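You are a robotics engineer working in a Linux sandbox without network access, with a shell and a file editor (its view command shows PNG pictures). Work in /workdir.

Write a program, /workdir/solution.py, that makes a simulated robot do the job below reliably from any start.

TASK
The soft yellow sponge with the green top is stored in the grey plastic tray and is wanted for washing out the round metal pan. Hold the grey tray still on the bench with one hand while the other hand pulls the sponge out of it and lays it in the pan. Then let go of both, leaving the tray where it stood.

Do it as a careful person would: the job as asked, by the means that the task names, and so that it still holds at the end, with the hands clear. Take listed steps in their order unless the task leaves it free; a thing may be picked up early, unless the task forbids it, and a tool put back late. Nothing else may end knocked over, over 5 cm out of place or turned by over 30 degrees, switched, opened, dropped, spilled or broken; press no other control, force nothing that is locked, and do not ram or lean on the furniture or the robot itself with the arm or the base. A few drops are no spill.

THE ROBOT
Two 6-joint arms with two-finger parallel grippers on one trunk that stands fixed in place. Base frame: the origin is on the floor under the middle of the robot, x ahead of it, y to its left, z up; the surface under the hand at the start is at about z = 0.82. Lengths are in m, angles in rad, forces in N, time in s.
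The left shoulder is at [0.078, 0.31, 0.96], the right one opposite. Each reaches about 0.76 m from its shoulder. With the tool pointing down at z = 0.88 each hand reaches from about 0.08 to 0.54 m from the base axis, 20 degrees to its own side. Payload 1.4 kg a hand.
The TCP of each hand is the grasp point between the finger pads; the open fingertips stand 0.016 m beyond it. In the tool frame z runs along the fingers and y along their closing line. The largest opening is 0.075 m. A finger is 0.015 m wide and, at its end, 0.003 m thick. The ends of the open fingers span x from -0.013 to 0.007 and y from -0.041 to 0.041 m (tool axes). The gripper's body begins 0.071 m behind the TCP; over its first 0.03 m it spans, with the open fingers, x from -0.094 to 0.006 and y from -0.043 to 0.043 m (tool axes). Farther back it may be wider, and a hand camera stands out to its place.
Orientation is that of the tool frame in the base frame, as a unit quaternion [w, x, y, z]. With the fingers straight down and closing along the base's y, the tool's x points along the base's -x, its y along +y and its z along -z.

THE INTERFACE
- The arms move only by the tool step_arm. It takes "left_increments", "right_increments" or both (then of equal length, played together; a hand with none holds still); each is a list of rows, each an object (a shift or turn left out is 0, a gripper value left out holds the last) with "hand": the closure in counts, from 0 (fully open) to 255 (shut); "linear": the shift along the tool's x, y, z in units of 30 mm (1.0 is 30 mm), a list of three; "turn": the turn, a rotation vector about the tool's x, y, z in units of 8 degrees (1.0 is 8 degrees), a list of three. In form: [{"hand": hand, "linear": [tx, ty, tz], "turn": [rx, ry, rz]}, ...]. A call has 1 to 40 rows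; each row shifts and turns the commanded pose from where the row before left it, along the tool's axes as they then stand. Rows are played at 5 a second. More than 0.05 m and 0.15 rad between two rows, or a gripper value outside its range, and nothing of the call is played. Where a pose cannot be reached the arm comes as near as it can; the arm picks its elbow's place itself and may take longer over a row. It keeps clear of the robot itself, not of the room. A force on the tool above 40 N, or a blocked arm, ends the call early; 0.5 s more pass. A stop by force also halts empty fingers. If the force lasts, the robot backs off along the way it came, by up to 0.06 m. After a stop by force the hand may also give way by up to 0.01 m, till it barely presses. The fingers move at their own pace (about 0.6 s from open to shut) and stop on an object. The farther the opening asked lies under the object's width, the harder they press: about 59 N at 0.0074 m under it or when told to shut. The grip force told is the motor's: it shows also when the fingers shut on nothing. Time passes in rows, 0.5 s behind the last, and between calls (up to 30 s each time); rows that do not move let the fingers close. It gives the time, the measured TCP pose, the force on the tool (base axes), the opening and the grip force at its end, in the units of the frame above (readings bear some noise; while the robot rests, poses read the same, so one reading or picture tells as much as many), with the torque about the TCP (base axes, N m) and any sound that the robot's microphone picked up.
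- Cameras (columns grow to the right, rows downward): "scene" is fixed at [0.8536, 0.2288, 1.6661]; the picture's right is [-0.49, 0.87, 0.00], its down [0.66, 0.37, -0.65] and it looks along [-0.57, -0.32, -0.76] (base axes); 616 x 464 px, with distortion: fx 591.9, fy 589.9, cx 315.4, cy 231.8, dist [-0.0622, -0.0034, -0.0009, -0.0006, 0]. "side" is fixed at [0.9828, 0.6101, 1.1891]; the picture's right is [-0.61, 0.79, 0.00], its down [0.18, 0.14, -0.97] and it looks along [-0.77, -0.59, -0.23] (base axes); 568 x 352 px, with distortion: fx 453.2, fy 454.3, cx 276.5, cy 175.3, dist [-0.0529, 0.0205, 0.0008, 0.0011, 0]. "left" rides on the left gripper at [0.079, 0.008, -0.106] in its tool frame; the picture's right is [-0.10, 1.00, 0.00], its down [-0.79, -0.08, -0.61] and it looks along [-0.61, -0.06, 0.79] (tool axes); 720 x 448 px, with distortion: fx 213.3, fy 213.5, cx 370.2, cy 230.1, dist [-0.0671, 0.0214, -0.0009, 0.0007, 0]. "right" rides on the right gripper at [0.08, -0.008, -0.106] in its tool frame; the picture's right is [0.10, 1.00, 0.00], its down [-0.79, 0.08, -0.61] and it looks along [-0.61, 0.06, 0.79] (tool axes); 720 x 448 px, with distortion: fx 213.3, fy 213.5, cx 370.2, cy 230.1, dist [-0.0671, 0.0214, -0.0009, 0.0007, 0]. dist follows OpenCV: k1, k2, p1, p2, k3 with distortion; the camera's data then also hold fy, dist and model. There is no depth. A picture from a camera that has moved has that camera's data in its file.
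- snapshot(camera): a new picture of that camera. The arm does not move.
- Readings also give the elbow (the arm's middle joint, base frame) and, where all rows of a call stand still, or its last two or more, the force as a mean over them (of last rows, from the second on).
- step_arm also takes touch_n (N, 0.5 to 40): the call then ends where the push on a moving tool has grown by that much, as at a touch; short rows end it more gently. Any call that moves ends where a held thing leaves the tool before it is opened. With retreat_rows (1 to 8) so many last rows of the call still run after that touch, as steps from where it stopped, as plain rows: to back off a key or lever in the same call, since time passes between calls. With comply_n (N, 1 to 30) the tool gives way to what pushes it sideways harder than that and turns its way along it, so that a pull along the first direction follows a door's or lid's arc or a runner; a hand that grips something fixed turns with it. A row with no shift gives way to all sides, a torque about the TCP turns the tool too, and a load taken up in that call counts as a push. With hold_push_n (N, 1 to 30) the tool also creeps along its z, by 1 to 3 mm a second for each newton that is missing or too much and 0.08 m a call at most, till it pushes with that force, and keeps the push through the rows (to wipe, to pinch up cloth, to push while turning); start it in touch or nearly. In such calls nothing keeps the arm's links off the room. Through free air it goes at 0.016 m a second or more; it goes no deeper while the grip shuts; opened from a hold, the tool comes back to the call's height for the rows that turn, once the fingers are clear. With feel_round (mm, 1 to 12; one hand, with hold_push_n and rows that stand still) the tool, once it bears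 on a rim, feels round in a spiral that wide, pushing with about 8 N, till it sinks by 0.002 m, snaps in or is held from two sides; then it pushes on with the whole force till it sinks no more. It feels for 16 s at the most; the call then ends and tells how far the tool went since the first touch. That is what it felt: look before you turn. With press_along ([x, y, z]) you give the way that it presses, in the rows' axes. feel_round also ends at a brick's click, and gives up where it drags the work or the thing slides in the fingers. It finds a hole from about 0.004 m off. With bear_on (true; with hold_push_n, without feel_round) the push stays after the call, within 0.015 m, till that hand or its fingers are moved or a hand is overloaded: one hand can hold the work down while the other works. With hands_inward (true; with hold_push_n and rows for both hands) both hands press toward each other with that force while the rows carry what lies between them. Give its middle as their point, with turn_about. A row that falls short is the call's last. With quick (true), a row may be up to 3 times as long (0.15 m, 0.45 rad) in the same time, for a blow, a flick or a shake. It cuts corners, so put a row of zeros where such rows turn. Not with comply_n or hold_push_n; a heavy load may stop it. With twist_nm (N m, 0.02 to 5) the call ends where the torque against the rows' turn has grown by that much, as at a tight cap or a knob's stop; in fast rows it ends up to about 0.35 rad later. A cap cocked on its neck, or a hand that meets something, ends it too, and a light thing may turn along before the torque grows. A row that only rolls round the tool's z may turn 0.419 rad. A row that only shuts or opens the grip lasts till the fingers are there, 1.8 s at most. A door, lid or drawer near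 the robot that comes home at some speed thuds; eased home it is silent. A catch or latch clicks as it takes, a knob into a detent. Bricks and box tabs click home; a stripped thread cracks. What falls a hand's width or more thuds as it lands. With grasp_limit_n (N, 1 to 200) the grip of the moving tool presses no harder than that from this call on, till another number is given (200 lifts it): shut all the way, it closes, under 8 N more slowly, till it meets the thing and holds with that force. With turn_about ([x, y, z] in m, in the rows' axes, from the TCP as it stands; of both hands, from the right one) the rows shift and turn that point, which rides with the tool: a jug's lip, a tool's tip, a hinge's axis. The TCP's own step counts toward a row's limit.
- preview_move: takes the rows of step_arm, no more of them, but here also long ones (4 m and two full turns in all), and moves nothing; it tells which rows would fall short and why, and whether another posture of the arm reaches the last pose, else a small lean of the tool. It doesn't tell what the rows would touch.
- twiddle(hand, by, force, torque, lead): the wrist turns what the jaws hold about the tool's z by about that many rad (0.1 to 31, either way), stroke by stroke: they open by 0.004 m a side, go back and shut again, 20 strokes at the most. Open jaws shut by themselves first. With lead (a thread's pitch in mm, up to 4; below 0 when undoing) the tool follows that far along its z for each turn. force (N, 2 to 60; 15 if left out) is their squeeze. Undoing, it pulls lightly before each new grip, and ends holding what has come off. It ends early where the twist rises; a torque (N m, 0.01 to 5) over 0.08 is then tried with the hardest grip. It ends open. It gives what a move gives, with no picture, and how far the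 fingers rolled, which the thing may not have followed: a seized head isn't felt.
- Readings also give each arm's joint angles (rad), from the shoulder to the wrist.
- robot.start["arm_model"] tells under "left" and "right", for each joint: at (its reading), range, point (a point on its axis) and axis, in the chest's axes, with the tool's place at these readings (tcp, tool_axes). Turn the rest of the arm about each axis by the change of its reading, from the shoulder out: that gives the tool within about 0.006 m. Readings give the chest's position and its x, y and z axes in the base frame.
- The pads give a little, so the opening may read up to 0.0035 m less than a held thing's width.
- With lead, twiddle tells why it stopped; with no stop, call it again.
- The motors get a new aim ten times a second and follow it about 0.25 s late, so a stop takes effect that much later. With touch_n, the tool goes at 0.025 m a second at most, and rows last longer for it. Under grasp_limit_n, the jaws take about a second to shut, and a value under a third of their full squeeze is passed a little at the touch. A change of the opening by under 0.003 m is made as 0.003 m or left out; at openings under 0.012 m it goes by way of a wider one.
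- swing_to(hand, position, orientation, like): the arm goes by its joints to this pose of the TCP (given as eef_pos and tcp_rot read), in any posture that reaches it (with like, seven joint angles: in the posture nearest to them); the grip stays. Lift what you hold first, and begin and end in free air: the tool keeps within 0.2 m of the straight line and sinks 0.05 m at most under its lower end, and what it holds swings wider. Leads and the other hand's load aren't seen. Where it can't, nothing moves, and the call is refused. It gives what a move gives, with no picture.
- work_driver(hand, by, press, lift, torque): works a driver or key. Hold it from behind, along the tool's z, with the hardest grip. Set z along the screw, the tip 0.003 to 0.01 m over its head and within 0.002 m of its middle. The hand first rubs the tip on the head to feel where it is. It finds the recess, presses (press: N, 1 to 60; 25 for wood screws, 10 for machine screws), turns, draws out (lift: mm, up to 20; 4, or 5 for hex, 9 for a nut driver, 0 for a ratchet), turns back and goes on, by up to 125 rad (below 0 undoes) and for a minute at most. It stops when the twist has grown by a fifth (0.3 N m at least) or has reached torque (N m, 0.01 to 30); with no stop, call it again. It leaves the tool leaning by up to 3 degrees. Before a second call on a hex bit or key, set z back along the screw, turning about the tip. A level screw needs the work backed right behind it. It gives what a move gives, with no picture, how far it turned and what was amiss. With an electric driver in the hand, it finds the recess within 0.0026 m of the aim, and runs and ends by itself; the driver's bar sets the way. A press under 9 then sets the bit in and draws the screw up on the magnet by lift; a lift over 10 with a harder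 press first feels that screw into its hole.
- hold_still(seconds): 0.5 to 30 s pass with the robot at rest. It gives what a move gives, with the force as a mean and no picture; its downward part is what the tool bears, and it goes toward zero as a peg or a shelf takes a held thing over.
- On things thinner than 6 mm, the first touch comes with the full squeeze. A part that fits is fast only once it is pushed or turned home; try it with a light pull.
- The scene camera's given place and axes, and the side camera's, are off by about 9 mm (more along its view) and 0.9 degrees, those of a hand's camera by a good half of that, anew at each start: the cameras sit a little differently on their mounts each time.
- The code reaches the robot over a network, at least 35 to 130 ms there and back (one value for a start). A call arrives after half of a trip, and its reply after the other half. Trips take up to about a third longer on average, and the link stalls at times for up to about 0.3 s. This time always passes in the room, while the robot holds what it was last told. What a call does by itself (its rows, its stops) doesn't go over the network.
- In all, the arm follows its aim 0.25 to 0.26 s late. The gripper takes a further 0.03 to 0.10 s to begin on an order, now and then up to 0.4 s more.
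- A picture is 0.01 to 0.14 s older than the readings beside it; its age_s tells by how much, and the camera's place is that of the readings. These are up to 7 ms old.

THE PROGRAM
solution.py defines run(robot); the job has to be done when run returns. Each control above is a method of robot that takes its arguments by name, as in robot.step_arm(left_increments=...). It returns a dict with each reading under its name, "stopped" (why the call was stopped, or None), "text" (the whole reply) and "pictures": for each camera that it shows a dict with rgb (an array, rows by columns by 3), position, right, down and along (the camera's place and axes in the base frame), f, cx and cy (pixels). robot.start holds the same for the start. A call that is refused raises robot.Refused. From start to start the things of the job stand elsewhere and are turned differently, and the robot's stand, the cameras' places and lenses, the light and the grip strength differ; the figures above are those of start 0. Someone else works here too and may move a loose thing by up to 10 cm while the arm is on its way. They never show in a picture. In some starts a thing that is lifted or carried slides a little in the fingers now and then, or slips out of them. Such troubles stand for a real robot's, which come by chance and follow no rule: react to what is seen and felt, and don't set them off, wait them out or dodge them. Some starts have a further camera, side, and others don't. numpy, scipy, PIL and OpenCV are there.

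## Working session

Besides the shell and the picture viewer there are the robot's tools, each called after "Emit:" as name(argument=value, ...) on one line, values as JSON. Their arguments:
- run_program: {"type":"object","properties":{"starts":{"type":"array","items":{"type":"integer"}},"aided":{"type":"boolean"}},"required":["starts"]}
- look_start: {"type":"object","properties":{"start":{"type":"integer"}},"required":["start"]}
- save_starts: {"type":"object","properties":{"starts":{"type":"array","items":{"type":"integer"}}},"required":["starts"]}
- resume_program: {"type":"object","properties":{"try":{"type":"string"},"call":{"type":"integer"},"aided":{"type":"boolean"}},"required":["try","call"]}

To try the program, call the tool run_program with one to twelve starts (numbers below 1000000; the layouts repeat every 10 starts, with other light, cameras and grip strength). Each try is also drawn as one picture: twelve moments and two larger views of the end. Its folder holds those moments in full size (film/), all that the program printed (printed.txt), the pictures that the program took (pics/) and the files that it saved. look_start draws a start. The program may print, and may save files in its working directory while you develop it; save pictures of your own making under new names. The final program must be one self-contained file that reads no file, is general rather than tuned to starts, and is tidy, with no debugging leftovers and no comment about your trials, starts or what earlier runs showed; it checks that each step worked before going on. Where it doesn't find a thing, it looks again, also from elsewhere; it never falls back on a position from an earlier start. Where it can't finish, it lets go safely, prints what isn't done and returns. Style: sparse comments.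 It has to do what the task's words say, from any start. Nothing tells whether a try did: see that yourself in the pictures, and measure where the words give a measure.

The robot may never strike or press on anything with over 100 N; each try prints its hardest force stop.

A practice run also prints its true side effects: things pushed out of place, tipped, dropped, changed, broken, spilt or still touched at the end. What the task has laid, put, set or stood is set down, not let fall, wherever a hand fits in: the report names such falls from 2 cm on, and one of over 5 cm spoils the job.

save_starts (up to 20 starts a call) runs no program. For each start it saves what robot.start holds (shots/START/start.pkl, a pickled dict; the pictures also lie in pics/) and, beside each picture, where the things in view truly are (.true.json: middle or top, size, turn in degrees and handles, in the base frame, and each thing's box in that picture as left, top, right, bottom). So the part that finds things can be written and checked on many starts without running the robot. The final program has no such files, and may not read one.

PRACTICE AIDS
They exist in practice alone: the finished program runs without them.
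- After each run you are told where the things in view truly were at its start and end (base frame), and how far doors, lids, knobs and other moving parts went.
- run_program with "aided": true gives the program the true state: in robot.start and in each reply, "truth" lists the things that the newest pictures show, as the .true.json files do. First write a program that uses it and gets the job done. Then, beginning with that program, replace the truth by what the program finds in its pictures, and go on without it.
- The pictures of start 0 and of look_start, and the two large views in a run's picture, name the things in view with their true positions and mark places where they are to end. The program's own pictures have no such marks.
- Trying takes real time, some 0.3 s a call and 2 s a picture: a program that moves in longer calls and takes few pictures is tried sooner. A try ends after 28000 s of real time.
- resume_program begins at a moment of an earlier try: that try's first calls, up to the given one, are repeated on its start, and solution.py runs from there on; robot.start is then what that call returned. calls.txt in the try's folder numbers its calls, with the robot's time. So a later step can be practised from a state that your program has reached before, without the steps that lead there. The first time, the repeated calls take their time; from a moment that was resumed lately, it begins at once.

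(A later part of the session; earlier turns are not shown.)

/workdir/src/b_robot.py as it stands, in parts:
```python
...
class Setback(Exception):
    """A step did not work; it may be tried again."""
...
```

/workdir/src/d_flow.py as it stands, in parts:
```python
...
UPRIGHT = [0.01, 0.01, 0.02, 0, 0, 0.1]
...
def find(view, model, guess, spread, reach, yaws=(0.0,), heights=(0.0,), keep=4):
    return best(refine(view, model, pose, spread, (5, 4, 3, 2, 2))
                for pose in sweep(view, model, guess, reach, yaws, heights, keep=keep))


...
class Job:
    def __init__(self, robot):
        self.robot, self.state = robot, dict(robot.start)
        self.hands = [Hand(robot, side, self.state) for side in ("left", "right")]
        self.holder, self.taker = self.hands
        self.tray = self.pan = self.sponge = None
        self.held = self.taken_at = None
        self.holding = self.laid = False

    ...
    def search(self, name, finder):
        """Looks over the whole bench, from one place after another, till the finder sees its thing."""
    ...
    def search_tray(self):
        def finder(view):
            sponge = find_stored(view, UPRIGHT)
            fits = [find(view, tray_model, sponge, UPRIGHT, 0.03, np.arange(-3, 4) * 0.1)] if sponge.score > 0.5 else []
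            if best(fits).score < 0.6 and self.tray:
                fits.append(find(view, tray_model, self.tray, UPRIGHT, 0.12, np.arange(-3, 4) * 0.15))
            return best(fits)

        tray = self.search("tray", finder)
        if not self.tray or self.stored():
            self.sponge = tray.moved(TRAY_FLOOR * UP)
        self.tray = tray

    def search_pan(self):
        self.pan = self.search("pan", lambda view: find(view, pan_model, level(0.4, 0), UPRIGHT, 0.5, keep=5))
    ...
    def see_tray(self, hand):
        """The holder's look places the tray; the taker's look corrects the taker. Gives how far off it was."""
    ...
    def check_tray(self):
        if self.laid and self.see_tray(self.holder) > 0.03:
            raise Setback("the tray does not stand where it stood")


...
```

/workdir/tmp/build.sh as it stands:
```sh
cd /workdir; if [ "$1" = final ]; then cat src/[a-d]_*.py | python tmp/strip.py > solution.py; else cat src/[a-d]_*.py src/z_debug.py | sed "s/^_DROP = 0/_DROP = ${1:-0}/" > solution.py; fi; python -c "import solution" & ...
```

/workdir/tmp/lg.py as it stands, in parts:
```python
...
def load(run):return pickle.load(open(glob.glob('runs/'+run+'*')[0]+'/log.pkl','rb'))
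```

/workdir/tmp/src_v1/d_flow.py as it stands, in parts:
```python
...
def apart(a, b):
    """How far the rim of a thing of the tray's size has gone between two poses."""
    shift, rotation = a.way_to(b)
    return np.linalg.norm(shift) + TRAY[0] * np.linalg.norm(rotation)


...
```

View /workdir/runs/012_start0/film.png

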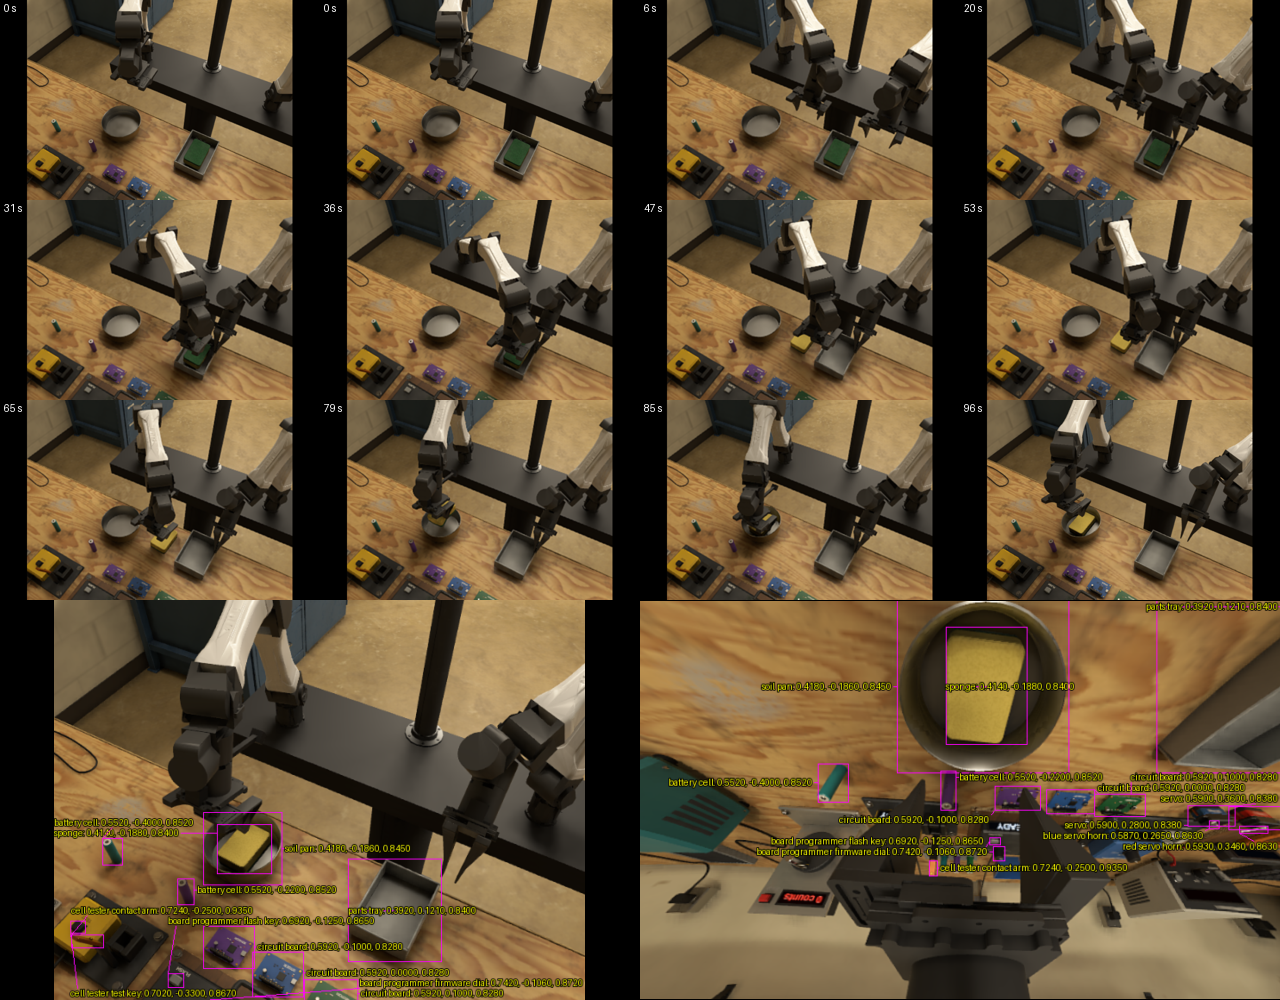

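```bash
cd /workdir && for r in runs/010_* runs/011_*; do echo -n "$r: "; grep " sponge right" $r/notes.txt | sed 's/.*s[01]\.[0-9]* //' | awk -F']' '{printf "%s]%s]  ", $1,$2}' | tr -s ' '; echo; done; python - <<'E'
import pickle,numpy as np
s=pickle.load(open('/workdir/shots/0/start.pkl','rb'))
print(np.round(s['arm_model']['right']['range'],2).tolist())
E
python - <<'E'
s=open('/workdir/src/d_flow.py').read()
s=s.replace('''        if self.laid and self.see_tray(self.holder) > 0.03:
            raise Setback("the tray does not stand where it stood")''','''        if self.laid:
            seen = self.search("tray", lambda view: find(view, tray_model, self.stood, UPRIGHT, 0.06, (-0.2, 0, 0.2)))
            if apart(seen, self.stood) > 0.03:
                raise Setback("the tray does not stand where it stood")''')
s=s.replace('''        self.tray = tray

''','''        self.tray = self.stood = tray

''')
s=s.replace("self.tray = self.pan = self.sponge = None","self.tray = self.stood = self.pan = self.sponge = None")
open('/workdir/src/d_flow.py','w').write(s)
E
sh tmp/build.sh
```

```text
runs/010_start2: 
runs/010_start3: [13.6 -1.1 30.1] [ -0.6 12.6 -30. ] [12.9 -3. 32.9] [ -1.2 14.4 -29.5] [12.5 -3.3 33.2] [ -1.2 14.7 -29.3] 
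runs/010_start4: [11.1 -0.7 27.6] [ 0.3 10.3 -6.7] [11.2 -1.2 28.2] [ 0.2 10.6 -6.8] [11.3 -1.3 28.9] [ 0.2 10.9 -7.6] 
runs/010_start5: [ 1. -3.1 31.8] [ 0.1 10.2 -15.5] [-0.1 -3.6 34.1] [ -0.1 10.3 -16. ] [-0.4 -3.9 34.3] [ -0.4 10.1 -15.8] 
runs/010_start6: [12.2 -2.1 27.6] [ -0.3 9.6 -22.7] [11. -2.8 30.1] [ -0.8 10.1 -22.1] [10.6 -3.2 30.5] [ -1. 9.7 -22. ] 
runs/010_start7: [ 3. -1.8 34.3] [ 0.7 10.2 -7.4] [ 3.3 -3.1 36.2] [ 0.3 11.3 -8. ] [ 2.9 -3.3 37.1] [ 0. 11.6 -7.4] 
runs/011_start10: [ 2.8 -2.3 31.6] [ 1.2 10.8 -14.7] [ 1.9 -2.8 33.8] [ 1.1 11.1 -14.9] [ 1.5 -3. 34.1] [ 1.2 10.9 -14.4] 
runs/011_start11: [18.2 -4.3 40.3] [ -0.7 12.8 -30.4] [18.7 -7.2 45.2] [ -0.3 14.5 -31.2] [18.5 -7.6 45.7] [ -0.3 14.9 -31.6] 
runs/011_start12: [-0.8 -1. 26.7] [-0.1 8.7 -6.7] [-1.3 -1.2 28.2] [-0.2 9. -7.2] [-1.6 -1.4 28.9] [-0.3 9. -7. ] 
runs/011_start14: [ 0.8 -2.6 30.4] [-0. 7.4 -7. ] [ 0.1 -3. 33.2] [-0. 8.2 -7.5] [-0.3 -3. 33.8] [ 0. 8.4 -7.3] 
runs/011_start15: [14.2 -1.8 33.9] [ -0.3 10.7 -23.3] [13.5 -3.6 38.9] [ -0.3 12.1 -23.1] [13.3 -3.7 39.2] [ -0.4 12.3 -23.2] 
runs/011_start16: [ 8.8 -2.3 32.4] [ 0. 11.5 -22.6] [ 7.9 -3.4 36.1] [ -0.4 12.6 -23. ] [ 7.7 -3.5 36.3] [ -0.4 12.5 -22.8] 
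runs/011_start17: [ 0.8 -0.9 28.6] [-0. 8.9 -7.3] [ 0.6 -1.8 30.4] [-0.1 10. -8. ] [ 0.6 -1.7 30.6] [-0.1 9.9 -8. ] 
runs/011_start18: [ 2.4 -1.2 29.8] [ 0.9 9. -7. ] [ 1.9 -2.1 33.1] [ 0.6 9.7 -7.1] [ 1.9 -2.5 33.1] [ 0.2 10.2 -7.2] 
runs/011_start19: [ 2.3 -2.1 30.7] [ 0. 9.4 -13.8] [ 1.4 -2.8 33.6] [ -0.3 9.7 -14.3] [ 1.1 -3.1 34.1] [ -0.4 9.8 -14.3] 
runs/011_start22: [-0.2 -1.1 28.4] [ 0.7 9.1 -8.1] [-0.5 -1.7 30.6] [ 0.3 9.7 -9. ] [-0.9 -1.5 31.3] [ 0.3 9.5 -8.8] 
runs/011_start8: [ 2.7 -1.6 26.8] [-0.4 9.6 -7.1] [ 1.8 -1.6 29.3] [ 0.2 9.4 -7.7] [ 2. -1.6 29. ] [ 0.1 9.8 -7.7] 
runs/011_start9: [24. -2.5 31. ] [ -1.1 11. -23.6] [23. -4.2 34.2] [ -2. 12.2 -20.8] [22.8 -4.3 35.1] [ -1.9 12.7 -21.4] 
[[-2.58, 3.02], [-1.54, 2.06], [0.0, 0.0], [0.03, 3.05], [-1.54, 1.54], [0.03, 3.11], [-2.06, 2.06]]
1299 solution.py
```

Emit:
run_program(starts=[1031,2742,53,764,9185,326,48017,598,70239,123450])

```text
start 1031: the program ran to its end; ended at 70 s after 46 calls; force stops 0; side effects: none; picture: runs/013_start1031/film.png
truly, at the start (base frame, m): parts tray middle [0.452, 0.07, 0.84], turned 0.0 degrees; sponge middle [0.453, 0.07, 0.84]; soil pan middle [0.432, -0.317, 0.845], turned 1.0 degrees; battery cell middle [0.612, -0.27, 0.852], turned -70.0 degrees; red servo horn middle [0.593, 0.296, 0.863], turned to 50.0 degrees (shut -80.0, open 80.0); circuit board middle [0.592, -0.15, 0.828], turned -89.0 degrees; servo middle [0.59, 0.31, 0.838], turned -96.0 degrees; blue servo horn middle [0.587, 0.215, 0.863], turned to -40.0 degrees (shut -80.0, open 80.0); servo middle [0.59, 0.23, 0.838], turned -86.0 degrees; circuit board middle [0.592, -0.05, 0.828], turned -90.0 degrees; battery cell middle [0.612, -0.45, 0.852], turned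 -70.0 degrees; board programmer flash key middle [0.692, -0.175, 0.865], slid to -0.0 (shut 0.0, open 0.003); cell tester contact arm middle [0.724, -0.3, 0.935], turned to 110.0 degrees (shut 0.0, open 110.0); first gear motor shaft middle [0.626, 0.625, 0.839], turned to -0.0 degrees (shut 0.0, open 360.0); cell tester test key middle [0.702, -0.38, 0.867], slid to -0.0 (shut 0.0, open 0.003); circuit board middle [0.592, 0.05, 0.828], turned -92.0 degrees
truly, at the end (base frame, m): parts tray middle [0.45, 0.07, 0.84], turned 0.0 degrees; sponge middle [0.43, -0.322, 0.84]; soil pan middle [0.432, -0.317, 0.845], turned 1.0 degrees; battery cell middle [0.612, -0.27, 0.852], turned -70.0 degrees; battery cell middle [0.612, -0.45, 0.852], turned -70.0 degrees; blue servo horn middle [0.587, 0.215, 0.863], turned to -40.0 degrees (shut -80.0, open 80.0); circuit board middle [0.592, 0.05, 0.828], turned -92.0 degrees; cell tester test key middle [0.702, -0.38, 0.867], slid to -0.0 (shut 0.0, open 0.003); circuit board middle [0.592, -0.15, 0.828], turned -89.0 degrees; cell tester contact arm middle [0.724, -0.3, 0.935], turned to 110.0 degrees (shut 0.0, open 110.0); servo middle [0.59, 0.23, 0.838], turned -86.0 degrees; board programmer flash key middle [0.692, -0.175, 0.865], slid to -0.0 (shut 0.0, open 0.003); circuit board middle [0.592, -0.05, 0.828], turned -90.0 degrees; red servo horn middle [0.593, 0.296, 0.863], turned to 50.0 degrees (shut -80.0, open 80.0); servo middle [0.59, 0.31, 0.838], turned -96.0 degrees; servo tester dial middle [0.7, 0.14, 0.882], turned to 0.0 degrees (shut 0.0, open 120.0)
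truly, parts that move: red servo horn turns from -80 (shut) to 80 (open) degrees: 50 at the start, 50 to 50 on the way, 50 at the end; blue servo horn turns from -80 (shut) to 80 (open) degrees: -40 at the start, -40 to -40 on the way, -40 at the end; board programmer flash key slides from 0 (shut) to 3 (open) mm: -0 at the start, -0 to -0 on the way, -0 at the end; cell tester contact arm turns from 0 (shut) to 110 (open) degrees: 110 at the start, 110 to 110 on the way, 110 at the end; first gear motor shaft turns from 0 (shut) to 360 (open) degrees: -0 at the start, -0 to -0 on the way, -0 at the end; cell tester test key slides from 0 (shut) to 3 (open) mm: -0 at the start, -0 to -0 on the way, -0 at the end; board programmer safety lid turns from 0 (shut) to 100 (open) degrees: -0 at the start, -0 to -0 on the way, -0 at the end; board programmer firmware dial turns from 0 (shut) to 120 (open) degrees: 0 at the start, 0 to 0 on the way, 0 at the end
The sponge lies in the pan.

start 2742: the program ran to its end; ended at 77 s after 52 calls; force stops 0; side effects: none; picture: runs/013_start2742/film.png
truly, at the start (base frame, m): parts tray middle [0.397, 0.07, 0.84], turned 0.0 degrees; sponge middle [0.398, 0.07, 0.84]; soil pan middle [0.4, -0.136, 0.845], turned 137.0 degrees; battery cell middle [0.557, -0.27, 0.852], turned -70.0 degrees; circuit board middle [0.592, -0.15, 0.828], turned -89.0 degrees; red servo horn middle [0.593, 0.296, 0.863], turned to 50.0 degrees (shut -80.0, open 80.0); servo middle [0.59, 0.31, 0.838], turned -96.0 degrees; circuit board middle [0.592, -0.05, 0.828], turned -90.0 degrees; battery cell middle [0.557, -0.45, 0.852], turned -70.0 degrees; blue servo horn middle [0.587, 0.215, 0.863], turned to -40.0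 degrees (shut -80.0, open 80.0); servo middle [0.59, 0.23, 0.838], turned -86.0 degrees; circuit board middle [0.592, 0.05, 0.828], turned -92.0 degrees; board programmer flash key middle [0.692, -0.175, 0.865], slid to -0.0 (shut 0.0, open 0.003); gear motor middle [0.62, 0.674, 0.839], turned -82.0 degrees
truly, at the end (base frame, m): parts tray middle [0.396, 0.07, 0.84], turned 0.0 degrees; sponge middle [0.399, -0.139, 0.84]; soil pan middle [0.4, -0.136, 0.845], turned 137.0 degrees; blue servo horn middle [0.587, 0.215, 0.863], turned to -40.0 degrees (shut -80.0, open 80.0); circuit board middle [0.592, 0.05, 0.828], turned -92.0 degrees; battery cell middle [0.557, -0.27, 0.852], turned -70.0 degrees; servo middle [0.59, 0.23, 0.838], turned -86.0 degrees; circuit board middle [0.592, -0.15, 0.828], turned -89.0 degrees; circuit board middle [0.592, -0.05, 0.828], turned -90.0 degrees; red servo horn middle [0.593, 0.296, 0.863], turned to 50.0 degrees (shut -80.0, open 80.0); servo middle [0.59, 0.31, 0.838], turned -96.0 degrees; servo tester dial middle [0.7, 0.14, 0.882], turned to 0.0 degrees (shut 0.0, open 120.0); board programmer flash key middle [0.692, -0.175, 0.865], slid to -0.0 (shut 0.0, open 0.003); battery cell middle [0.557, -0.45, 0.852], turned -70.0 degrees; board programmer safety lid middle [0.713, -0.052, 0.876], turned to -0.0 degrees (shut 0.0, open 100.0); cell tester contact arm middle [0.724, -0.3, 0.935], turned to 110.0 degrees (shut 0.0, open 110.0)
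truly, parts that move: red servo horn turns from -80 (shut) to 80 (open) degrees: 50 at the start, 50 to 50 on the way, 50 at the end; blue servo horn turns from -80 (shut) to 80 (open) degrees: -40 at the start, -40 to -40 on the way, -40 at the end; board programmer flash key slides from 0 (shut) to 3 (open) mm: -0 at the start, -0 to -0 on the way, -0 at the end; board programmer safety lid turns from 0 (shut) to 100 (open) degrees: -0 at the start, -0 to -0 on the way, -0 at the end; servo tester dial turns from 0 (shut) to 120 (open) degrees: 0 at the start, 0 to 0 on the way, 0 at the end; board programmer firmware dial turns from 0 (shut) to 120 (open) degrees: 0 at the start, 0 to 0 on the way, 0 at the end; cell tester contact arm turns from 0 (shut) to 110 (open) degrees: 110 at the start, 110 to 110 on the way, 110 at the end
The sponge lies in the pan.

start 53: the program ran to its end; ended at 68 s after 47 calls; force stops 0; side effects: none; picture: runs/013_start53/film.png
truly, at the start (base frame, m): parts tray middle [0.43, 0.103, 0.84], turned 0.0 degrees; sponge middle [0.43, 0.103, 0.84]; soil pan middle [0.401, -0.177, 0.845], turned 103.0 degrees; servo middle [0.59, 0.31, 0.838], turned -96.0 degrees; circuit board middle [0.592, -0.05, 0.828], turned -90.0 degrees; circuit board middle [0.592, -0.15, 0.828], turned -89.0 degrees; battery cell middle [0.59, -0.237, 0.852], turned -70.0 degrees; blue servo horn middle [0.587, 0.215, 0.863], turned to -40.0 degrees (shut -80.0, open 80.0); servo middle [0.59, 0.23, 0.838], turned -86.0 degrees; circuit board middle [0.592, 0.05, 0.828], turned -92.0 degrees; gear motor middle [0.619, 0.674, 0.839], turned -82.0 degrees
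truly, at the end (base frame, m): parts tray middle [0.43, 0.104, 0.84], turned 0.0 degrees; sponge middle [0.4, -0.18, 0.84]; soil pan middle [0.401, -0.177, 0.845], turned 103.0 degrees; battery cell middle [0.59, -0.237, 0.852], turned -70.0 degrees; circuit board middle [0.592, -0.15, 0.828], turned -89.0 degrees; blue servo horn middle [0.587, 0.215, 0.863], turned to -40.0 degrees (shut -80.0, open 80.0); servo middle [0.59, 0.23, 0.838], turned -86.0 degrees; red servo horn middle [0.593, 0.296, 0.863], turned to 50.0 degrees (shut -80.0, open 80.0); circuit board middle [0.592, -0.05, 0.828], turned -90.0 degrees; servo middle [0.59, 0.31, 0.838], turned -96.0 degrees; board programmer flash key middle [0.692, -0.175, 0.865], slid to -0.0 (shut 0.0, open 0.003); circuit board middle [0.592, 0.05, 0.828], turned -92.0 degrees; battery cell middle [0.59, -0.417, 0.852], turned -70.0 degrees; cell tester contact arm middle [0.724, -0.3, 0.935], turned to 110.0 degrees (shut 0.0, open 110.0); servo tester dial middle [0.7, 0.14, 0.882], turned to 0.0 degrees (shut 0.0, open 120.0); board programmer firmware dial middle [0.742, -0.156, 0.872], turned to 0.0 degrees (shut 0.0, open 120.0)
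truly, parts that move: blue servo horn turns from -80 (shut) to 80 (open) degrees: -40 at the start, -40 to -40 on the way, -40 at the end; board programmer safety lid turns from 0 (shut) to 100 (open) degrees: -0 at the start, -0 to -0 on the way, -0 at the end; servo tester dial turns from 0 (shut) to 120 (open) degrees: 0 at the start, 0 to 0 on the way, 0 at the end; board programmer flash key slides from 0 (shut) to 3 (open) mm: -0 at the start, -0 to -0 on the way, -0 at the end; board programmer firmware dial turns from 0 (shut) to 120 (open) degrees: 0 at the start, 0 to 0 on the way, 0 at the end; red servo horn turns from -80 (shut) to 80 (open) degrees: 50 at the start, 50 to 50 on the way, 50 at the end; cell tester contact arm turns from 0 (shut) to 110 (open) degrees: 110 at the start, 110 to 110 on the way, 110 at the end
The sponge lies in the pan.

start 764: the program ran to its end; ended at 72 s after 45 calls; force stops 0; side effects: none; picture: runs/013_start764/film.png
truly, at the start (base frame, m): parts tray middle [0.384, 0.02, 0.84], turned 0.0 degrees; sponge middle [0.384, 0.02, 0.84]; soil pan middle [0.442, -0.183, 0.845], turned -119.0 degrees; battery cell middle [0.544, -0.32, 0.852], turned -70.0 degrees; circuit board middle [0.592, -0.2, 0.828], turned -89.0 degrees; circuit board middle [0.592, -0.1, 0.828], turned -90.0 degrees; red servo horn middle [0.593, 0.246, 0.863], turned to 50.0 degrees (shut -80.0, open 80.0); servo middle [0.59, 0.26, 0.838], turned -96.0 degrees; circuit board middle [0.592, 0.0, 0.828], turned -92.0 degrees; first gear motor shaft middle [0.626, 0.575, 0.839], turned to -0.0 degrees (shut 0.0, open 360.0); blue servo horn middle [0.587, 0.165, 0.863], turned to -40.0 degrees (shut -80.0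, open 80.0); gear motor middle [0.62, 0.624, 0.839], turned -82.0 degrees; servo middle [0.59, 0.18, 0.838], turned -86.0 degrees; board programmer flash key middle [0.692, -0.225, 0.865], slid to -0.0 (shut 0.0, open 0.003); battery cell middle [0.544, -0.5, 0.852], turned -70.0 degrees
truly, at the end (base frame, m): parts tray middle [0.384, 0.02, 0.84], turned 0.0 degrees; sponge middle [0.443, -0.187, 0.84]; soil pan middle [0.442, -0.183, 0.845], turned -119.0 degrees; blue servo horn middle [0.587, 0.165, 0.863], turned to -40.0 degrees (shut -80.0, open 80.0); battery cell middle [0.544, -0.32, 0.852], turned -70.0 degrees; circuit board middle [0.592, 0.0, 0.828], turned -92.0 degrees; circuit board middle [0.592, -0.1, 0.828], turned -90.0 degrees; circuit board middle [0.592, -0.2, 0.828], turned -89.0 degrees; servo middle [0.59, 0.18, 0.838], turned -86.0 degrees; red servo horn middle [0.593, 0.246, 0.863], turned to 50.0 degrees (shut -80.0, open 80.0); servo middle [0.59, 0.26, 0.838], turned -96.0 degrees; board programmer flash key middle [0.692, -0.225, 0.865], slid to -0.0 (shut 0.0, open 0.003); servo tester dial middle [0.7, 0.09, 0.882], turned to 0.0 degrees (shut 0.0, open 120.0); board programmer safety lid middle [0.713, -0.102, 0.876], turned to -0.0 degrees (shut 0.0, open 100.0); board programmer firmware dial middle [0.742, -0.206, 0.872], turned to 0.0 degrees (shut 0.0, open 120.0); battery cell middle [0.544, -0.5, 0.852], turned -70.0 degrees
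truly, parts that move: red servo horn turns from -80 (shut) to 80 (open) degrees: 50 at the start, 50 to 50 on the way, 50 at the end; first gear motor shaft turns from 0 (shut) to 360 (open) degrees: -0 at the start, -0 to -0 on the way, -0 at the end; blue servo horn turns from -80 (shut) to 80 (open) degrees: -40 at the start, -40 to -40 on the way, -40 at the end; board programmer flash key slides from 0 (shut) to 3 (open) mm: -0 at the start, -0 to -0 on the way, -0 at the end; board programmer safety lid turns from 0 (shut) to 100 (open) degrees: -0 at the start, -0 to -0 on the way, -0 at the end; servo tester dial turns from 0 (shut) to 120 (open) degrees: 0 at the start, 0 to 0 on the way, 0 at the end; board programmer firmware dial turns from 0 (shut) to 120 (open) degrees: 0 at the start, 0 to 0 on the way, 0 at the end; cell tester contact arm turns from 0 (shut) to 110 (open) degrees: 110 at the start, 110 to 110 on the way, 110 at the end
The sponge lies in the pan.

start 9185: the program ran to its end; ended at 73 s after 51 calls; force stops 0; side effects: none; picture: runs/013_start9185/film.png
truly, at the start (base frame, m): parts tray middle [0.377, 0.12, 0.84], turned 0.0 degrees; sponge middle [0.378, 0.12, 0.84]; soil pan middle [0.393, -0.18, 0.845], turned 80.0 degrees; battery cell middle [0.537, -0.22, 0.852], turned -70.0 degrees; circuit board middle [0.592, -0.1, 0.828], turned -89.0 degrees; red servo horn middle [0.593, 0.346, 0.863], turned to 50.0 degrees (shut -80.0, open 80.0); servo middle [0.59, 0.36, 0.838], turned -96.0 degrees; battery cell middle [0.537, -0.4, 0.852], turned -70.0 degrees; blue servo horn middle [0.587, 0.265, 0.863], turned to -40.0 degrees (shut -80.0, open 80.0); servo middle [0.59, 0.28, 0.838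], turned -86.0 degrees; circuit board middle [0.592, 0.0, 0.828], turned -90.0 degrees; board programmer flash key middle [0.692, -0.125, 0.865], slid to -0.0 (shut 0.0, open 0.003); circuit board middle [0.592, 0.1, 0.828], turned -92.0 degrees; cell tester contact arm middle [0.724, -0.25, 0.935], turned to 110.0 degrees (shut 0.0, open 110.0)
truly, at the end (base frame, m): parts tray middle [0.377, 0.121, 0.84], turned 0.0 degrees; sponge middle [0.391, -0.182, 0.84]; soil pan middle [0.393, -0.18, 0.845], turned 80.0 degrees; battery cell middle [0.537, -0.22, 0.852], turned -70.0 degrees; circuit board middle [0.592, -0.1, 0.828], turned -89.0 degrees; battery cell middle [0.537, -0.4, 0.852], turned -70.0 degrees; blue servo horn middle [0.587, 0.265, 0.863], turned to -40.0 degrees (shut -80.0, open 80.0); servo middle [0.59, 0.28, 0.838], turned -86.0 degrees; circuit board middle [0.592, 0.0, 0.828], turned -90.0 degrees; board programmer flash key middle [0.692, -0.125, 0.865], slid to -0.0 (shut 0.0, open 0.003); circuit board middle [0.592, 0.1, 0.828], turned -92.0 degrees; cell tester contact arm middle [0.724, -0.25, 0.935], turned to 110.0 degrees (shut 0.0, open 110.0); red servo horn middle [0.593, 0.346, 0.863], turned to 50.0 degrees (shut -80.0, open 80.0); cell tester test key middle [0.702, -0.33, 0.867], slid to -0.0 (shut 0.0, open 0.003); servo middle [0.59, 0.36, 0.838], turned -96.0 degrees; board programmer firmware dial middle [0.742, -0.106, 0.872], turned to 0.0 degrees (shut 0.0, open 120.0)
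truly, parts that move: red servo horn turns from -80 (shut) to 80 (open) degrees: 50 at the start, 50 to 50 on the way, 50 at the end; blue servo horn turns from -80 (shut) to 80 (open) degrees: -40 at the start, -40 to -40 on the way, -40 at the end; board programmer flash key slides from 0 (shut) to 3 (open) mm: -0 at the start, -0 to -0 on the way, -0 at the end; cell tester contact arm turns from 0 (shut) to 110 (open) degrees: 110 at the start, 110 to 110 on the way, 110 at the end; board programmer safety lid turns from 0 (shut) to 100 (open) degrees: -0 at the start, -0 to -0 on the way, -0 at the end; board programmer firmware dial turns from 0 (shut) to 120 (open) degrees: 0 at the start, 0 to 0 on the way, 0 at the end; servo tester dial turns from 0 (shut) to 120 (open) degrees: 0 at the start, 0 to 0 on the way, 0 at the end; cell tester test key slides from 0 (shut) to 3 (open) mm: -0 at the start, -0 to -0 on the way, -0 at the end
The sponge lies in the pan.

start 326: the program ran to its end; ended at 59 s after 41 calls; force stops 0; side effects: none; picture: runs/013_start326/film.png
truly, at the start (base frame, m): parts tray middle [0.431, 0.07, 0.84], turned 0.0 degrees; sponge middle [0.432, 0.07, 0.84]; soil pan middle [0.436, -0.21, 0.845], turned 39.0 degrees; battery cell middle [0.591, -0.27, 0.852], turned -70.0 degrees; red servo horn middle [0.643, 0.296, 0.863], turned to 50.0 degrees (shut -80.0, open 80.0); servo middle [0.64, 0.31, 0.838], turned -96.0 degrees; circuit board middle [0.642, -0.15, 0.828], turned -89.0 degrees; circuit board middle [0.642, -0.05, 0.828], turned -90.0 degrees; blue servo horn middle [0.637, 0.215, 0.863], turned to -40.0 degrees (shut -80.0, open 80.0); servo middle [0.64, 0.23, 0.838], turned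 -86.0 degrees; battery cell middle [0.591, -0.45, 0.852], turned -70.0 degrees
truly, at the end (base frame, m): parts tray middle [0.431, 0.068, 0.84], turned -1.0 degrees; sponge middle [0.435, -0.212, 0.84]; soil pan middle [0.436, -0.21, 0.845], turned 39.0 degrees; battery cell middle [0.591, -0.27, 0.852], turned -70.0 degrees; circuit board middle [0.642, -0.15, 0.828], turned -89.0 degrees; blue servo horn middle [0.637, 0.215, 0.863], turned to -40.0 degrees (shut -80.0, open 80.0); circuit board middle [0.642, -0.05, 0.828], turned -90.0 degrees; battery cell middle [0.591, -0.45, 0.852], turned -70.0 degrees; servo middle [0.64, 0.23, 0.838], turned -86.0 degrees; board programmer flash key middle [0.742, -0.175, 0.865], slid to -0.0 (shut 0.0, open 0.003); circuit board middle [0.642, 0.05, 0.828], turned -92.0 degrees; red servo horn middle [0.643, 0.296, 0.863], turned to 50.0 degrees (shut -80.0, open 80.0); cell tester contact arm middle [0.774, -0.3, 0.935], turned to 110.0 degrees (shut 0.0, open 110.0); servo middle [0.64, 0.31, 0.838], turned -96.0 degrees; cell tester test key middle [0.752, -0.38, 0.867], slid to -0.0 (shut 0.0, open 0.003); board programmer firmware dial middle [0.792, -0.156, 0.872], turned to 0.0 degrees (shut 0.0, open 120.0)
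truly, parts that move: red servo horn turns from -80 (shut) to 80 (open) degrees: 50 at the start, 50 to 50 on the way, 50 at the end; blue servo horn turns from -80 (shut) to 80 (open) degrees: -40 at the start, -40 to -40 on the way, -40 at the end; board programmer safety lid turns from 0 (shut) to 100 (open) degrees: -0 at the start, -0 to -0 on the way, -0 at the end; board programmer flash key slides from 0 (shut) to 3 (open) mm: -0 at the start, -0 to -0 on the way, -0 at the end; servo tester dial turns from 0 (shut) to 120 (open) degrees: 0 at the start, 0 to 0 on the way, 0 at the end; board programmer firmware dial turns from 0 (shut) to 120 (open) degrees: 0 at the start, 0 to 0 on the way, 0 at the end; cell tester contact arm turns from 0 (shut) to 110 (open) degrees: 110 at the start, 110 to 110 on the way, 110 at the end; cell tester test key slides from 0 (shut) to 3 (open) mm: -0 at the start, -0 to -0 on the way, -0 at the end
The sponge lies in the pan.

start 48017: the program ran to its end; ended at 65 s after 42 calls; force stops 0; side effects: none; picture: runs/013_start48017/film.png
truly, at the start (base frame, m): parts tray middle [0.405, 0.02, 0.84], turned 0.0 degrees; sponge middle [0.405, 0.02, 0.84]; soil pan middle [0.421, -0.223, 0.845], turned 119.0 degrees; red servo horn middle [0.593, 0.246, 0.863], turned to 50.0 degrees (shut -80.0, open 80.0); servo middle [0.59, 0.26, 0.838], turned -96.0 degrees; blue servo horn middle [0.587, 0.165, 0.863], turned to -40.0 degrees (shut -80.0, open 80.0); servo middle [0.59, 0.18, 0.838], turned -86.0 degrees; battery cell middle [0.565, -0.32, 0.852], turned -70.0 degrees; circuit board middle [0.592, -0.2, 0.828], turned -89.0 degrees; circuit board middle [0.592, -0.1, 0.828], turned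 -90.0 degrees; circuit board middle [0.592, 0.0, 0.828], turned -92.0 degrees; board programmer flash key middle [0.692, -0.225, 0.865], slid to -0.0 (shut 0.0, open 0.003)
truly, at the end (base frame, m): parts tray middle [0.406, 0.022, 0.84], turned 1.0 degrees; sponge middle [0.419, -0.225, 0.84]; soil pan middle [0.421, -0.223, 0.845], turned 119.0 degrees; battery cell middle [0.565, -0.32, 0.852], turned -70.0 degrees; circuit board middle [0.592, -0.2, 0.828], turned -89.0 degrees; circuit board middle [0.592, -0.1, 0.828], turned -90.0 degrees; board programmer flash key middle [0.692, -0.225, 0.865], slid to -0.0 (shut 0.0, open 0.003); blue servo horn middle [0.587, 0.165, 0.863], turned to -40.0 degrees (shut -80.0, open 80.0); circuit board middle [0.592, 0.0, 0.828], turned -92.0 degrees; cell tester contact arm middle [0.724, -0.35, 0.935], turned to 110.0 degrees (shut 0.0, open 110.0); servo middle [0.59, 0.18, 0.838], turned -86.0 degrees; battery cell middle [0.565, -0.5, 0.852], turned -70.0 degrees; board programmer safety lid middle [0.713, -0.102, 0.876], turned to -0.0 degrees (shut 0.0, open 100.0); board programmer firmware dial middle [0.742, -0.206, 0.872], turned to 0.0 degrees (shut 0.0, open 120.0); red servo horn middle [0.593, 0.246, 0.863], turned to 50.0 degrees (shut -80.0, open 80.0); servo middle [0.59, 0.26, 0.838], turned -96.0 degrees
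truly, parts that move: red servo horn turns from -80 (shut) to 80 (open) degrees: 50 at the start, 50 to 50 on the way, 50 at the end; blue servo horn turns from -80 (shut) to 80 (open) degrees: -40 at the start, -40 to -40 on the way, -40 at the end; board programmer flash key slides from 0 (shut) to 3 (open) mm: -0 at the start, -0 to -0 on the way, -0 at the end; board programmer safety lid turns from 0 (shut) to 100 (open) degrees: -0 at the start, -0 to -0 on the way, -0 at the end; servo tester dial turns from 0 (shut) to 120 (open) degrees: 0 at the start, 0 to 0 on the way, 0 at the end; board programmer firmware dial turns from 0 (shut) to 120 (open) degrees: 0 at the start, 0 to 0 on the way, 0 at the end; cell tester contact arm turns from 0 (shut) to 110 (open) degrees: 110 at the start, 110 to 110 on the way, 110 at the end
The sponge lies in the pan.

start 598: the program ran to its end; ended at 74 s after 49 calls; force stops 0; side effects: none; picture: runs/013_start598/film.png
truly, at the start (base frame, m): parts tray middle [0.377, 0.07, 0.84], turned 0.0 degrees; sponge middle [0.378, 0.07, 0.84]; soil pan middle [0.417, -0.278, 0.845], turned 18.0 degrees; battery cell middle [0.537, -0.27, 0.852], turned -70.0 degrees; battery cell middle [0.537, -0.45, 0.852], turned -70.0 degrees; red servo horn middle [0.593, 0.296, 0.863], turned to 50.0 degrees (shut -80.0, open 80.0); servo middle [0.59, 0.31, 0.838], turned -96.0 degrees; circuit board middle [0.592, -0.15, 0.828], turned -89.0 degrees; blue servo horn middle [0.587, 0.215, 0.863], turned to -40.0 degrees (shut -80.0, open 80.0); servo middle [0.59, 0.23, 0.838], turned -86.0 degrees; circuit board middle [0.592, -0.05, 0.828], turned -90.0 degrees; board programmer flash key middle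 [0.692, -0.175, 0.865], slid to -0.0 (shut 0.0, open 0.003); first gear motor shaft middle [0.626, 0.625, 0.839], turned to -0.0 degrees (shut 0.0, open 360.0); cell tester contact arm middle [0.724, -0.3, 0.935], turned to 110.0 degrees (shut 0.0, open 110.0); cell tester test key middle [0.702, -0.38, 0.867], slid to -0.0 (shut 0.0, open 0.003)
truly, at the end (base frame, m): parts tray middle [0.376, 0.07, 0.84], turned 1.0 degrees; sponge middle [0.415, -0.283, 0.84]; soil pan middle [0.417, -0.278, 0.845], turned 18.0 degrees; battery cell middle [0.537, -0.27, 0.852], turned -70.0 degrees; battery cell middle [0.537, -0.45, 0.852], turned -70.0 degrees; circuit board middle [0.592, -0.15, 0.828], turned -89.0 degrees; cell tester contact arm middle [0.724, -0.3, 0.935], turned to 110.0 degrees (shut 0.0, open 110.0); cell tester test key middle [0.702, -0.38, 0.867], slid to -0.0 (shut 0.0, open 0.003); board programmer flash key middle [0.692, -0.175, 0.865], slid to -0.0 (shut 0.0, open 0.003); circuit board middle [0.592, -0.05, 0.828], turned -90.0 degrees; blue servo horn middle [0.587, 0.215, 0.863], turned to -40.0 degrees (shut -80.0, open 80.0); circuit board middle [0.592, 0.05, 0.828], turned -92.0 degrees; servo middle [0.59, 0.23, 0.838], turned -86.0 degrees; board programmer firmware dial middle [0.742, -0.156, 0.872], turned to 0.0 degrees (shut 0.0, open 120.0); red servo horn middle [0.593, 0.296, 0.863], turned to 50.0 degrees (shut -80.0, open 80.0); board programmer safety lid middle [0.713, -0.052, 0.876], turned to -0.0 degrees (shut 0.0, open 100.0)
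truly, parts that move: red servo horn turns from -80 (shut) to 80 (open) degrees: 50 at the start, 50 to 50 on the way, 50 at the end; blue servo horn turns from -80 (shut) to 80 (open) degrees: -40 at the start, -40 to -40 on the way, -40 at the end; board programmer flash key slides from 0 (shut) to 3 (open) mm: -0 at the start, -0 to -0 on the way, -0 at the end; first gear motor shaft turns from 0 (shut) to 360 (open) degrees: -0 at the start, -0 to -0 on the way, -0 at the end; cell tester contact arm turns from 0 (shut) to 110 (open) degrees: 110 at the start, 110 to 110 on the way, 110 at the end; cell tester test key slides from 0 (shut) to 3 (open) mm: -0 at the start, -0 to -0 on the way, -0 at the end; board programmer safety lid turns from 0 (shut) to 100 (open) degrees: -0 at the start, -0 to -0 on the way, -0 at the end; board programmer firmware dial turns from 0 (shut) to 120 (open) degrees: 0 at the start, 0 to 0 on the way, 0 at the end
The sponge lies in the pan.

start 70239: the program ran to its end; ended at 71 s after 48 calls; force stops 0; side effects: none; picture: runs/013_start70239/film.png
truly, at the start (base frame, m): parts tray middle [0.425, 0.07, 0.84], turned 0.0 degrees; sponge middle [0.426, 0.07, 0.84]; soil pan middle [0.439, -0.245, 0.845], turned -74.0 degrees; battery cell middle [0.585, -0.27, 0.852], turned -70.0 degrees; circuit board middle [0.642, -0.15, 0.828], turned -89.0 degrees; servo middle [0.64, 0.31, 0.838], turned -96.0 degrees; circuit board middle [0.642, -0.05, 0.828], turned -90.0 degrees; servo middle [0.64, 0.23, 0.838], turned -86.0 degrees; battery cell middle [0.585, -0.45, 0.852], turned -70.0 degrees
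truly, at the end (base frame, m): parts tray middle [0.426, 0.071, 0.84], turned 0.0 degrees; sponge middle [0.437, -0.248, 0.84]; soil pan middle [0.439, -0.245, 0.845], turned -74.0 degrees; battery cell middle [0.585, -0.27, 0.852], turned -70.0 degrees; circuit board middle [0.642, -0.15, 0.828], turned -89.0 degrees; battery cell middle [0.585, -0.45, 0.852], turned -70.0 degrees; servo middle [0.64, 0.23, 0.838], turned -86.0 degrees; circuit board middle [0.642, 0.05, 0.828], turned -92.0 degrees; board programmer flash key middle [0.742, -0.175, 0.865], slid to -0.0 (shut 0.0, open 0.003); circuit board middle [0.642, -0.05, 0.828], turned -90.0 degrees; cell tester contact arm middle [0.774, -0.3, 0.935], turned to 110.0 degrees (shut 0.0, open 110.0); red servo horn middle [0.643, 0.296, 0.863], turned to 50.0 degrees (shut -80.0, open 80.0); cell tester test key middle [0.752, -0.38, 0.867], slid to -0.0 (shut 0.0, open 0.003); servo middle [0.64, 0.31, 0.838], turned -96.0 degrees; board programmer firmware dial middle [0.792, -0.156, 0.872], turned to 0.0 degrees (shut 0.0, open 120.0); servo tester dial middle [0.75, 0.14, 0.882], turned to 0.0 degrees (shut 0.0, open 120.0)
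truly, parts that move: board programmer safety lid turns from 0 (shut) to 100 (open) degrees: -0 at the start, -0 to -0 on the way, -0 at the end; board programmer flash key slides from 0 (shut) to 3 (open) mm: -0 at the start, -0 to -0 on the way, -0 at the end; servo tester dial turns from 0 (shut) to 120 (open) degrees: 0 at the start, 0 to 0 on the way, 0 at the end; red servo horn turns from -80 (shut) to 80 (open) degrees: 50 at the start, 50 to 50 on the way, 50 at the end; board programmer firmware dial turns from 0 (shut) to 120 (open) degrees: 0 at the start, 0 to 0 on the way, 0 at the end; blue servo horn turns from -80 (shut) to 80 (open) degrees: -40 at the start, -40 to -40 on the way, -40 at the end; cell tester contact arm turns from 0 (shut) to 110 (open) degrees: 110 at the start, 110 to 110 on the way, 110 at the end; cell tester test key slides from 0 (shut) to 3 (open) mm: -0 at the start, -0 to -0 on the way, -0 at the end
The sponge lies in the pan.

start 123450: the program ran to its end; ended at 74 s after 51 calls; force stops 0; side effects: none; picture: runs/013_start123450/film.png
truly, at the start (base frame, m): parts tray middle [0.392, 0.12, 0.84], turned 0.0 degrees; sponge middle [0.393, 0.12, 0.84]; soil pan middle [0.418, -0.186, 0.845], turned -18.0 degrees; battery cell middle [0.552, -0.22, 0.852], turned -70.0 degrees; red servo horn middle [0.593, 0.346, 0.863], turned to 50.0 degrees (shut -80.0, open 80.0); circuit board middle [0.592, -0.1, 0.828], turned -89.0 degrees; servo middle [0.59, 0.36, 0.838], turned -96.0 degrees; battery cell middle [0.552, -0.4, 0.852], turned -70.0 degrees; blue servo horn middle [0.587, 0.265, 0.863], turned to -40.0 degrees (shut -80.0, open 80.0); servo middle [0.59, 0.28, 0.838],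 turned -86.0 degrees; circuit board middle [0.592, 0.0, 0.828], turned -90.0 degrees; board programmer flash key middle [0.692, -0.125, 0.865], slid to -0.0 (shut 0.0, open 0.003); cell tester contact arm middle [0.724, -0.25, 0.935], turned to 110.0 degrees (shut 0.0, open 110.0)
truly, at the end (base frame, m): parts tray middle [0.393, 0.122, 0.84], turned 1.0 degrees; sponge middle [0.417, -0.19, 0.84]; soil pan middle [0.418, -0.186, 0.845], turned -18.0 degrees; battery cell middle [0.552, -0.22, 0.852], turned -70.0 degrees; circuit board middle [0.592, -0.1, 0.828], turned -89.0 degrees; battery cell middle [0.552, -0.4, 0.852], turned -70.0 degrees; blue servo horn middle [0.587, 0.265, 0.863], turned to -40.0 degrees (shut -80.0, open 80.0); servo middle [0.59, 0.28, 0.838], turned -86.0 degrees; board programmer flash key middle [0.692, -0.125, 0.865], slid to -0.0 (shut 0.0, open 0.003); circuit board middle [0.592, 0.1, 0.828], turned -92.0 degrees; circuit board middle [0.592, 0.0, 0.828], turned -90.0 degrees; cell tester contact arm middle [0.724, -0.25, 0.935], turned to 110.0 degrees (shut 0.0, open 110.0); red servo horn middle [0.593, 0.346, 0.863], turned to 50.0 degrees (shut -80.0, open 80.0); cell tester test key middle [0.702, -0.33, 0.867], slid to -0.0 (shut 0.0, open 0.003); servo middle [0.59, 0.36, 0.838], turned -96.0 degrees; board programmer firmware dial middle [0.742, -0.106, 0.872], turned to 0.0 degrees (shut 0.0, open 120.0)
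truly, parts that move: red servo horn turns from -80 (shut) to 80 (open) degrees: 50 at the start, 50 to 50 on the way, 50 at the end; blue servo horn turns from -80 (shut) to 80 (open) degrees: -40 at the start, -40 to -40 on the way, -40 at the end; board programmer flash key slides from 0 (shut) to 3 (open) mm: -0 at the start, -0 to -0 on the way, -0 at the end; cell tester contact arm turns from 0 (shut) to 110 (open) degrees: 110 at the start, 110 to 110 on the way, 110 at the end; servo tester dial turns from 0 (shut) to 120 (open) degrees: 0 at the start, 0 to 0 on the way, 0 at the end; board programmer safety lid turns from 0 (shut) to 100 (open) degrees: -0 at the start, -0 to -0 on the way, -0 at the end; board programmer firmware dial turns from 0 (shut) to 120 (open) degrees: 0 at the start, 0 to 0 on the way, 0 at the end; cell tester test key slides from 0 (shut) to 3 (open) mm: -0 at the start, -0 to -0 on the way, -0 at the end
The sponge lies in the pan.
```

```bash
cd /workdir; ls; ls src tmp runs | head -120; cat tmp/build.sh; wc -l src/*
```

```text
pics
runs
shots
solution.py
src
start0
tmp
runs:
002_start0
003_start0
003_start1
004_start0
004_start13
004_start4
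005_start0
006_start0
007_start0
008_start0
009_start0
009_start1
009_start2
009_start3
010_start2
010_start3
010_start4
010_start5
010_start6
010_start7
011_start10
011_start11
011_start12
011_start14
011_start15
011_start16
011_start17
011_start18
011_start19
011_start22
011_start8
011_start9
012_start0
012_start1
012_start2
012_start3
012_start4
012_start6
013_start1031
013_start123450
013_start2742
013_start326
013_start48017
013_start53
013_start598
013_start70239
013_start764
013_start9185

src:
a_vision.py
b_robot.py
c_job.py
d_flow.py
z_debug.py

tmp:
build.sh
cam.py
err.pkl
g.py
kin.py
lag.py
lg.py
m1.png
m2.png
mont.py
p1.py
p2.py
p3.py
q1.py
rp.py
search.py
search2.py
src
src_v1
t1.py
t2.py
t3.py
t4.py
t5.py
t6.py
t7.py
t8.py
t9.py
v.py
vm.py
y1.py
y2.py
z.py
cd /workdir; if [ "$1" = final ]; then cat src/[a-d]_*.py | python tmp/strip.py > solution.py; else cat src/[a-d]_*.py src/z_debug.py | sed "s/^_DROP = 0/_DROP = ${1:-0}/" > solution.py; fi; python -c "import solution" && wc -l solution.py
  376 src/a_vision.py
  252 src/b_robot.py
  147 src/c_job.py
  395 src/d_flow.py
  129 src/z_debug.py
 1299 total
```

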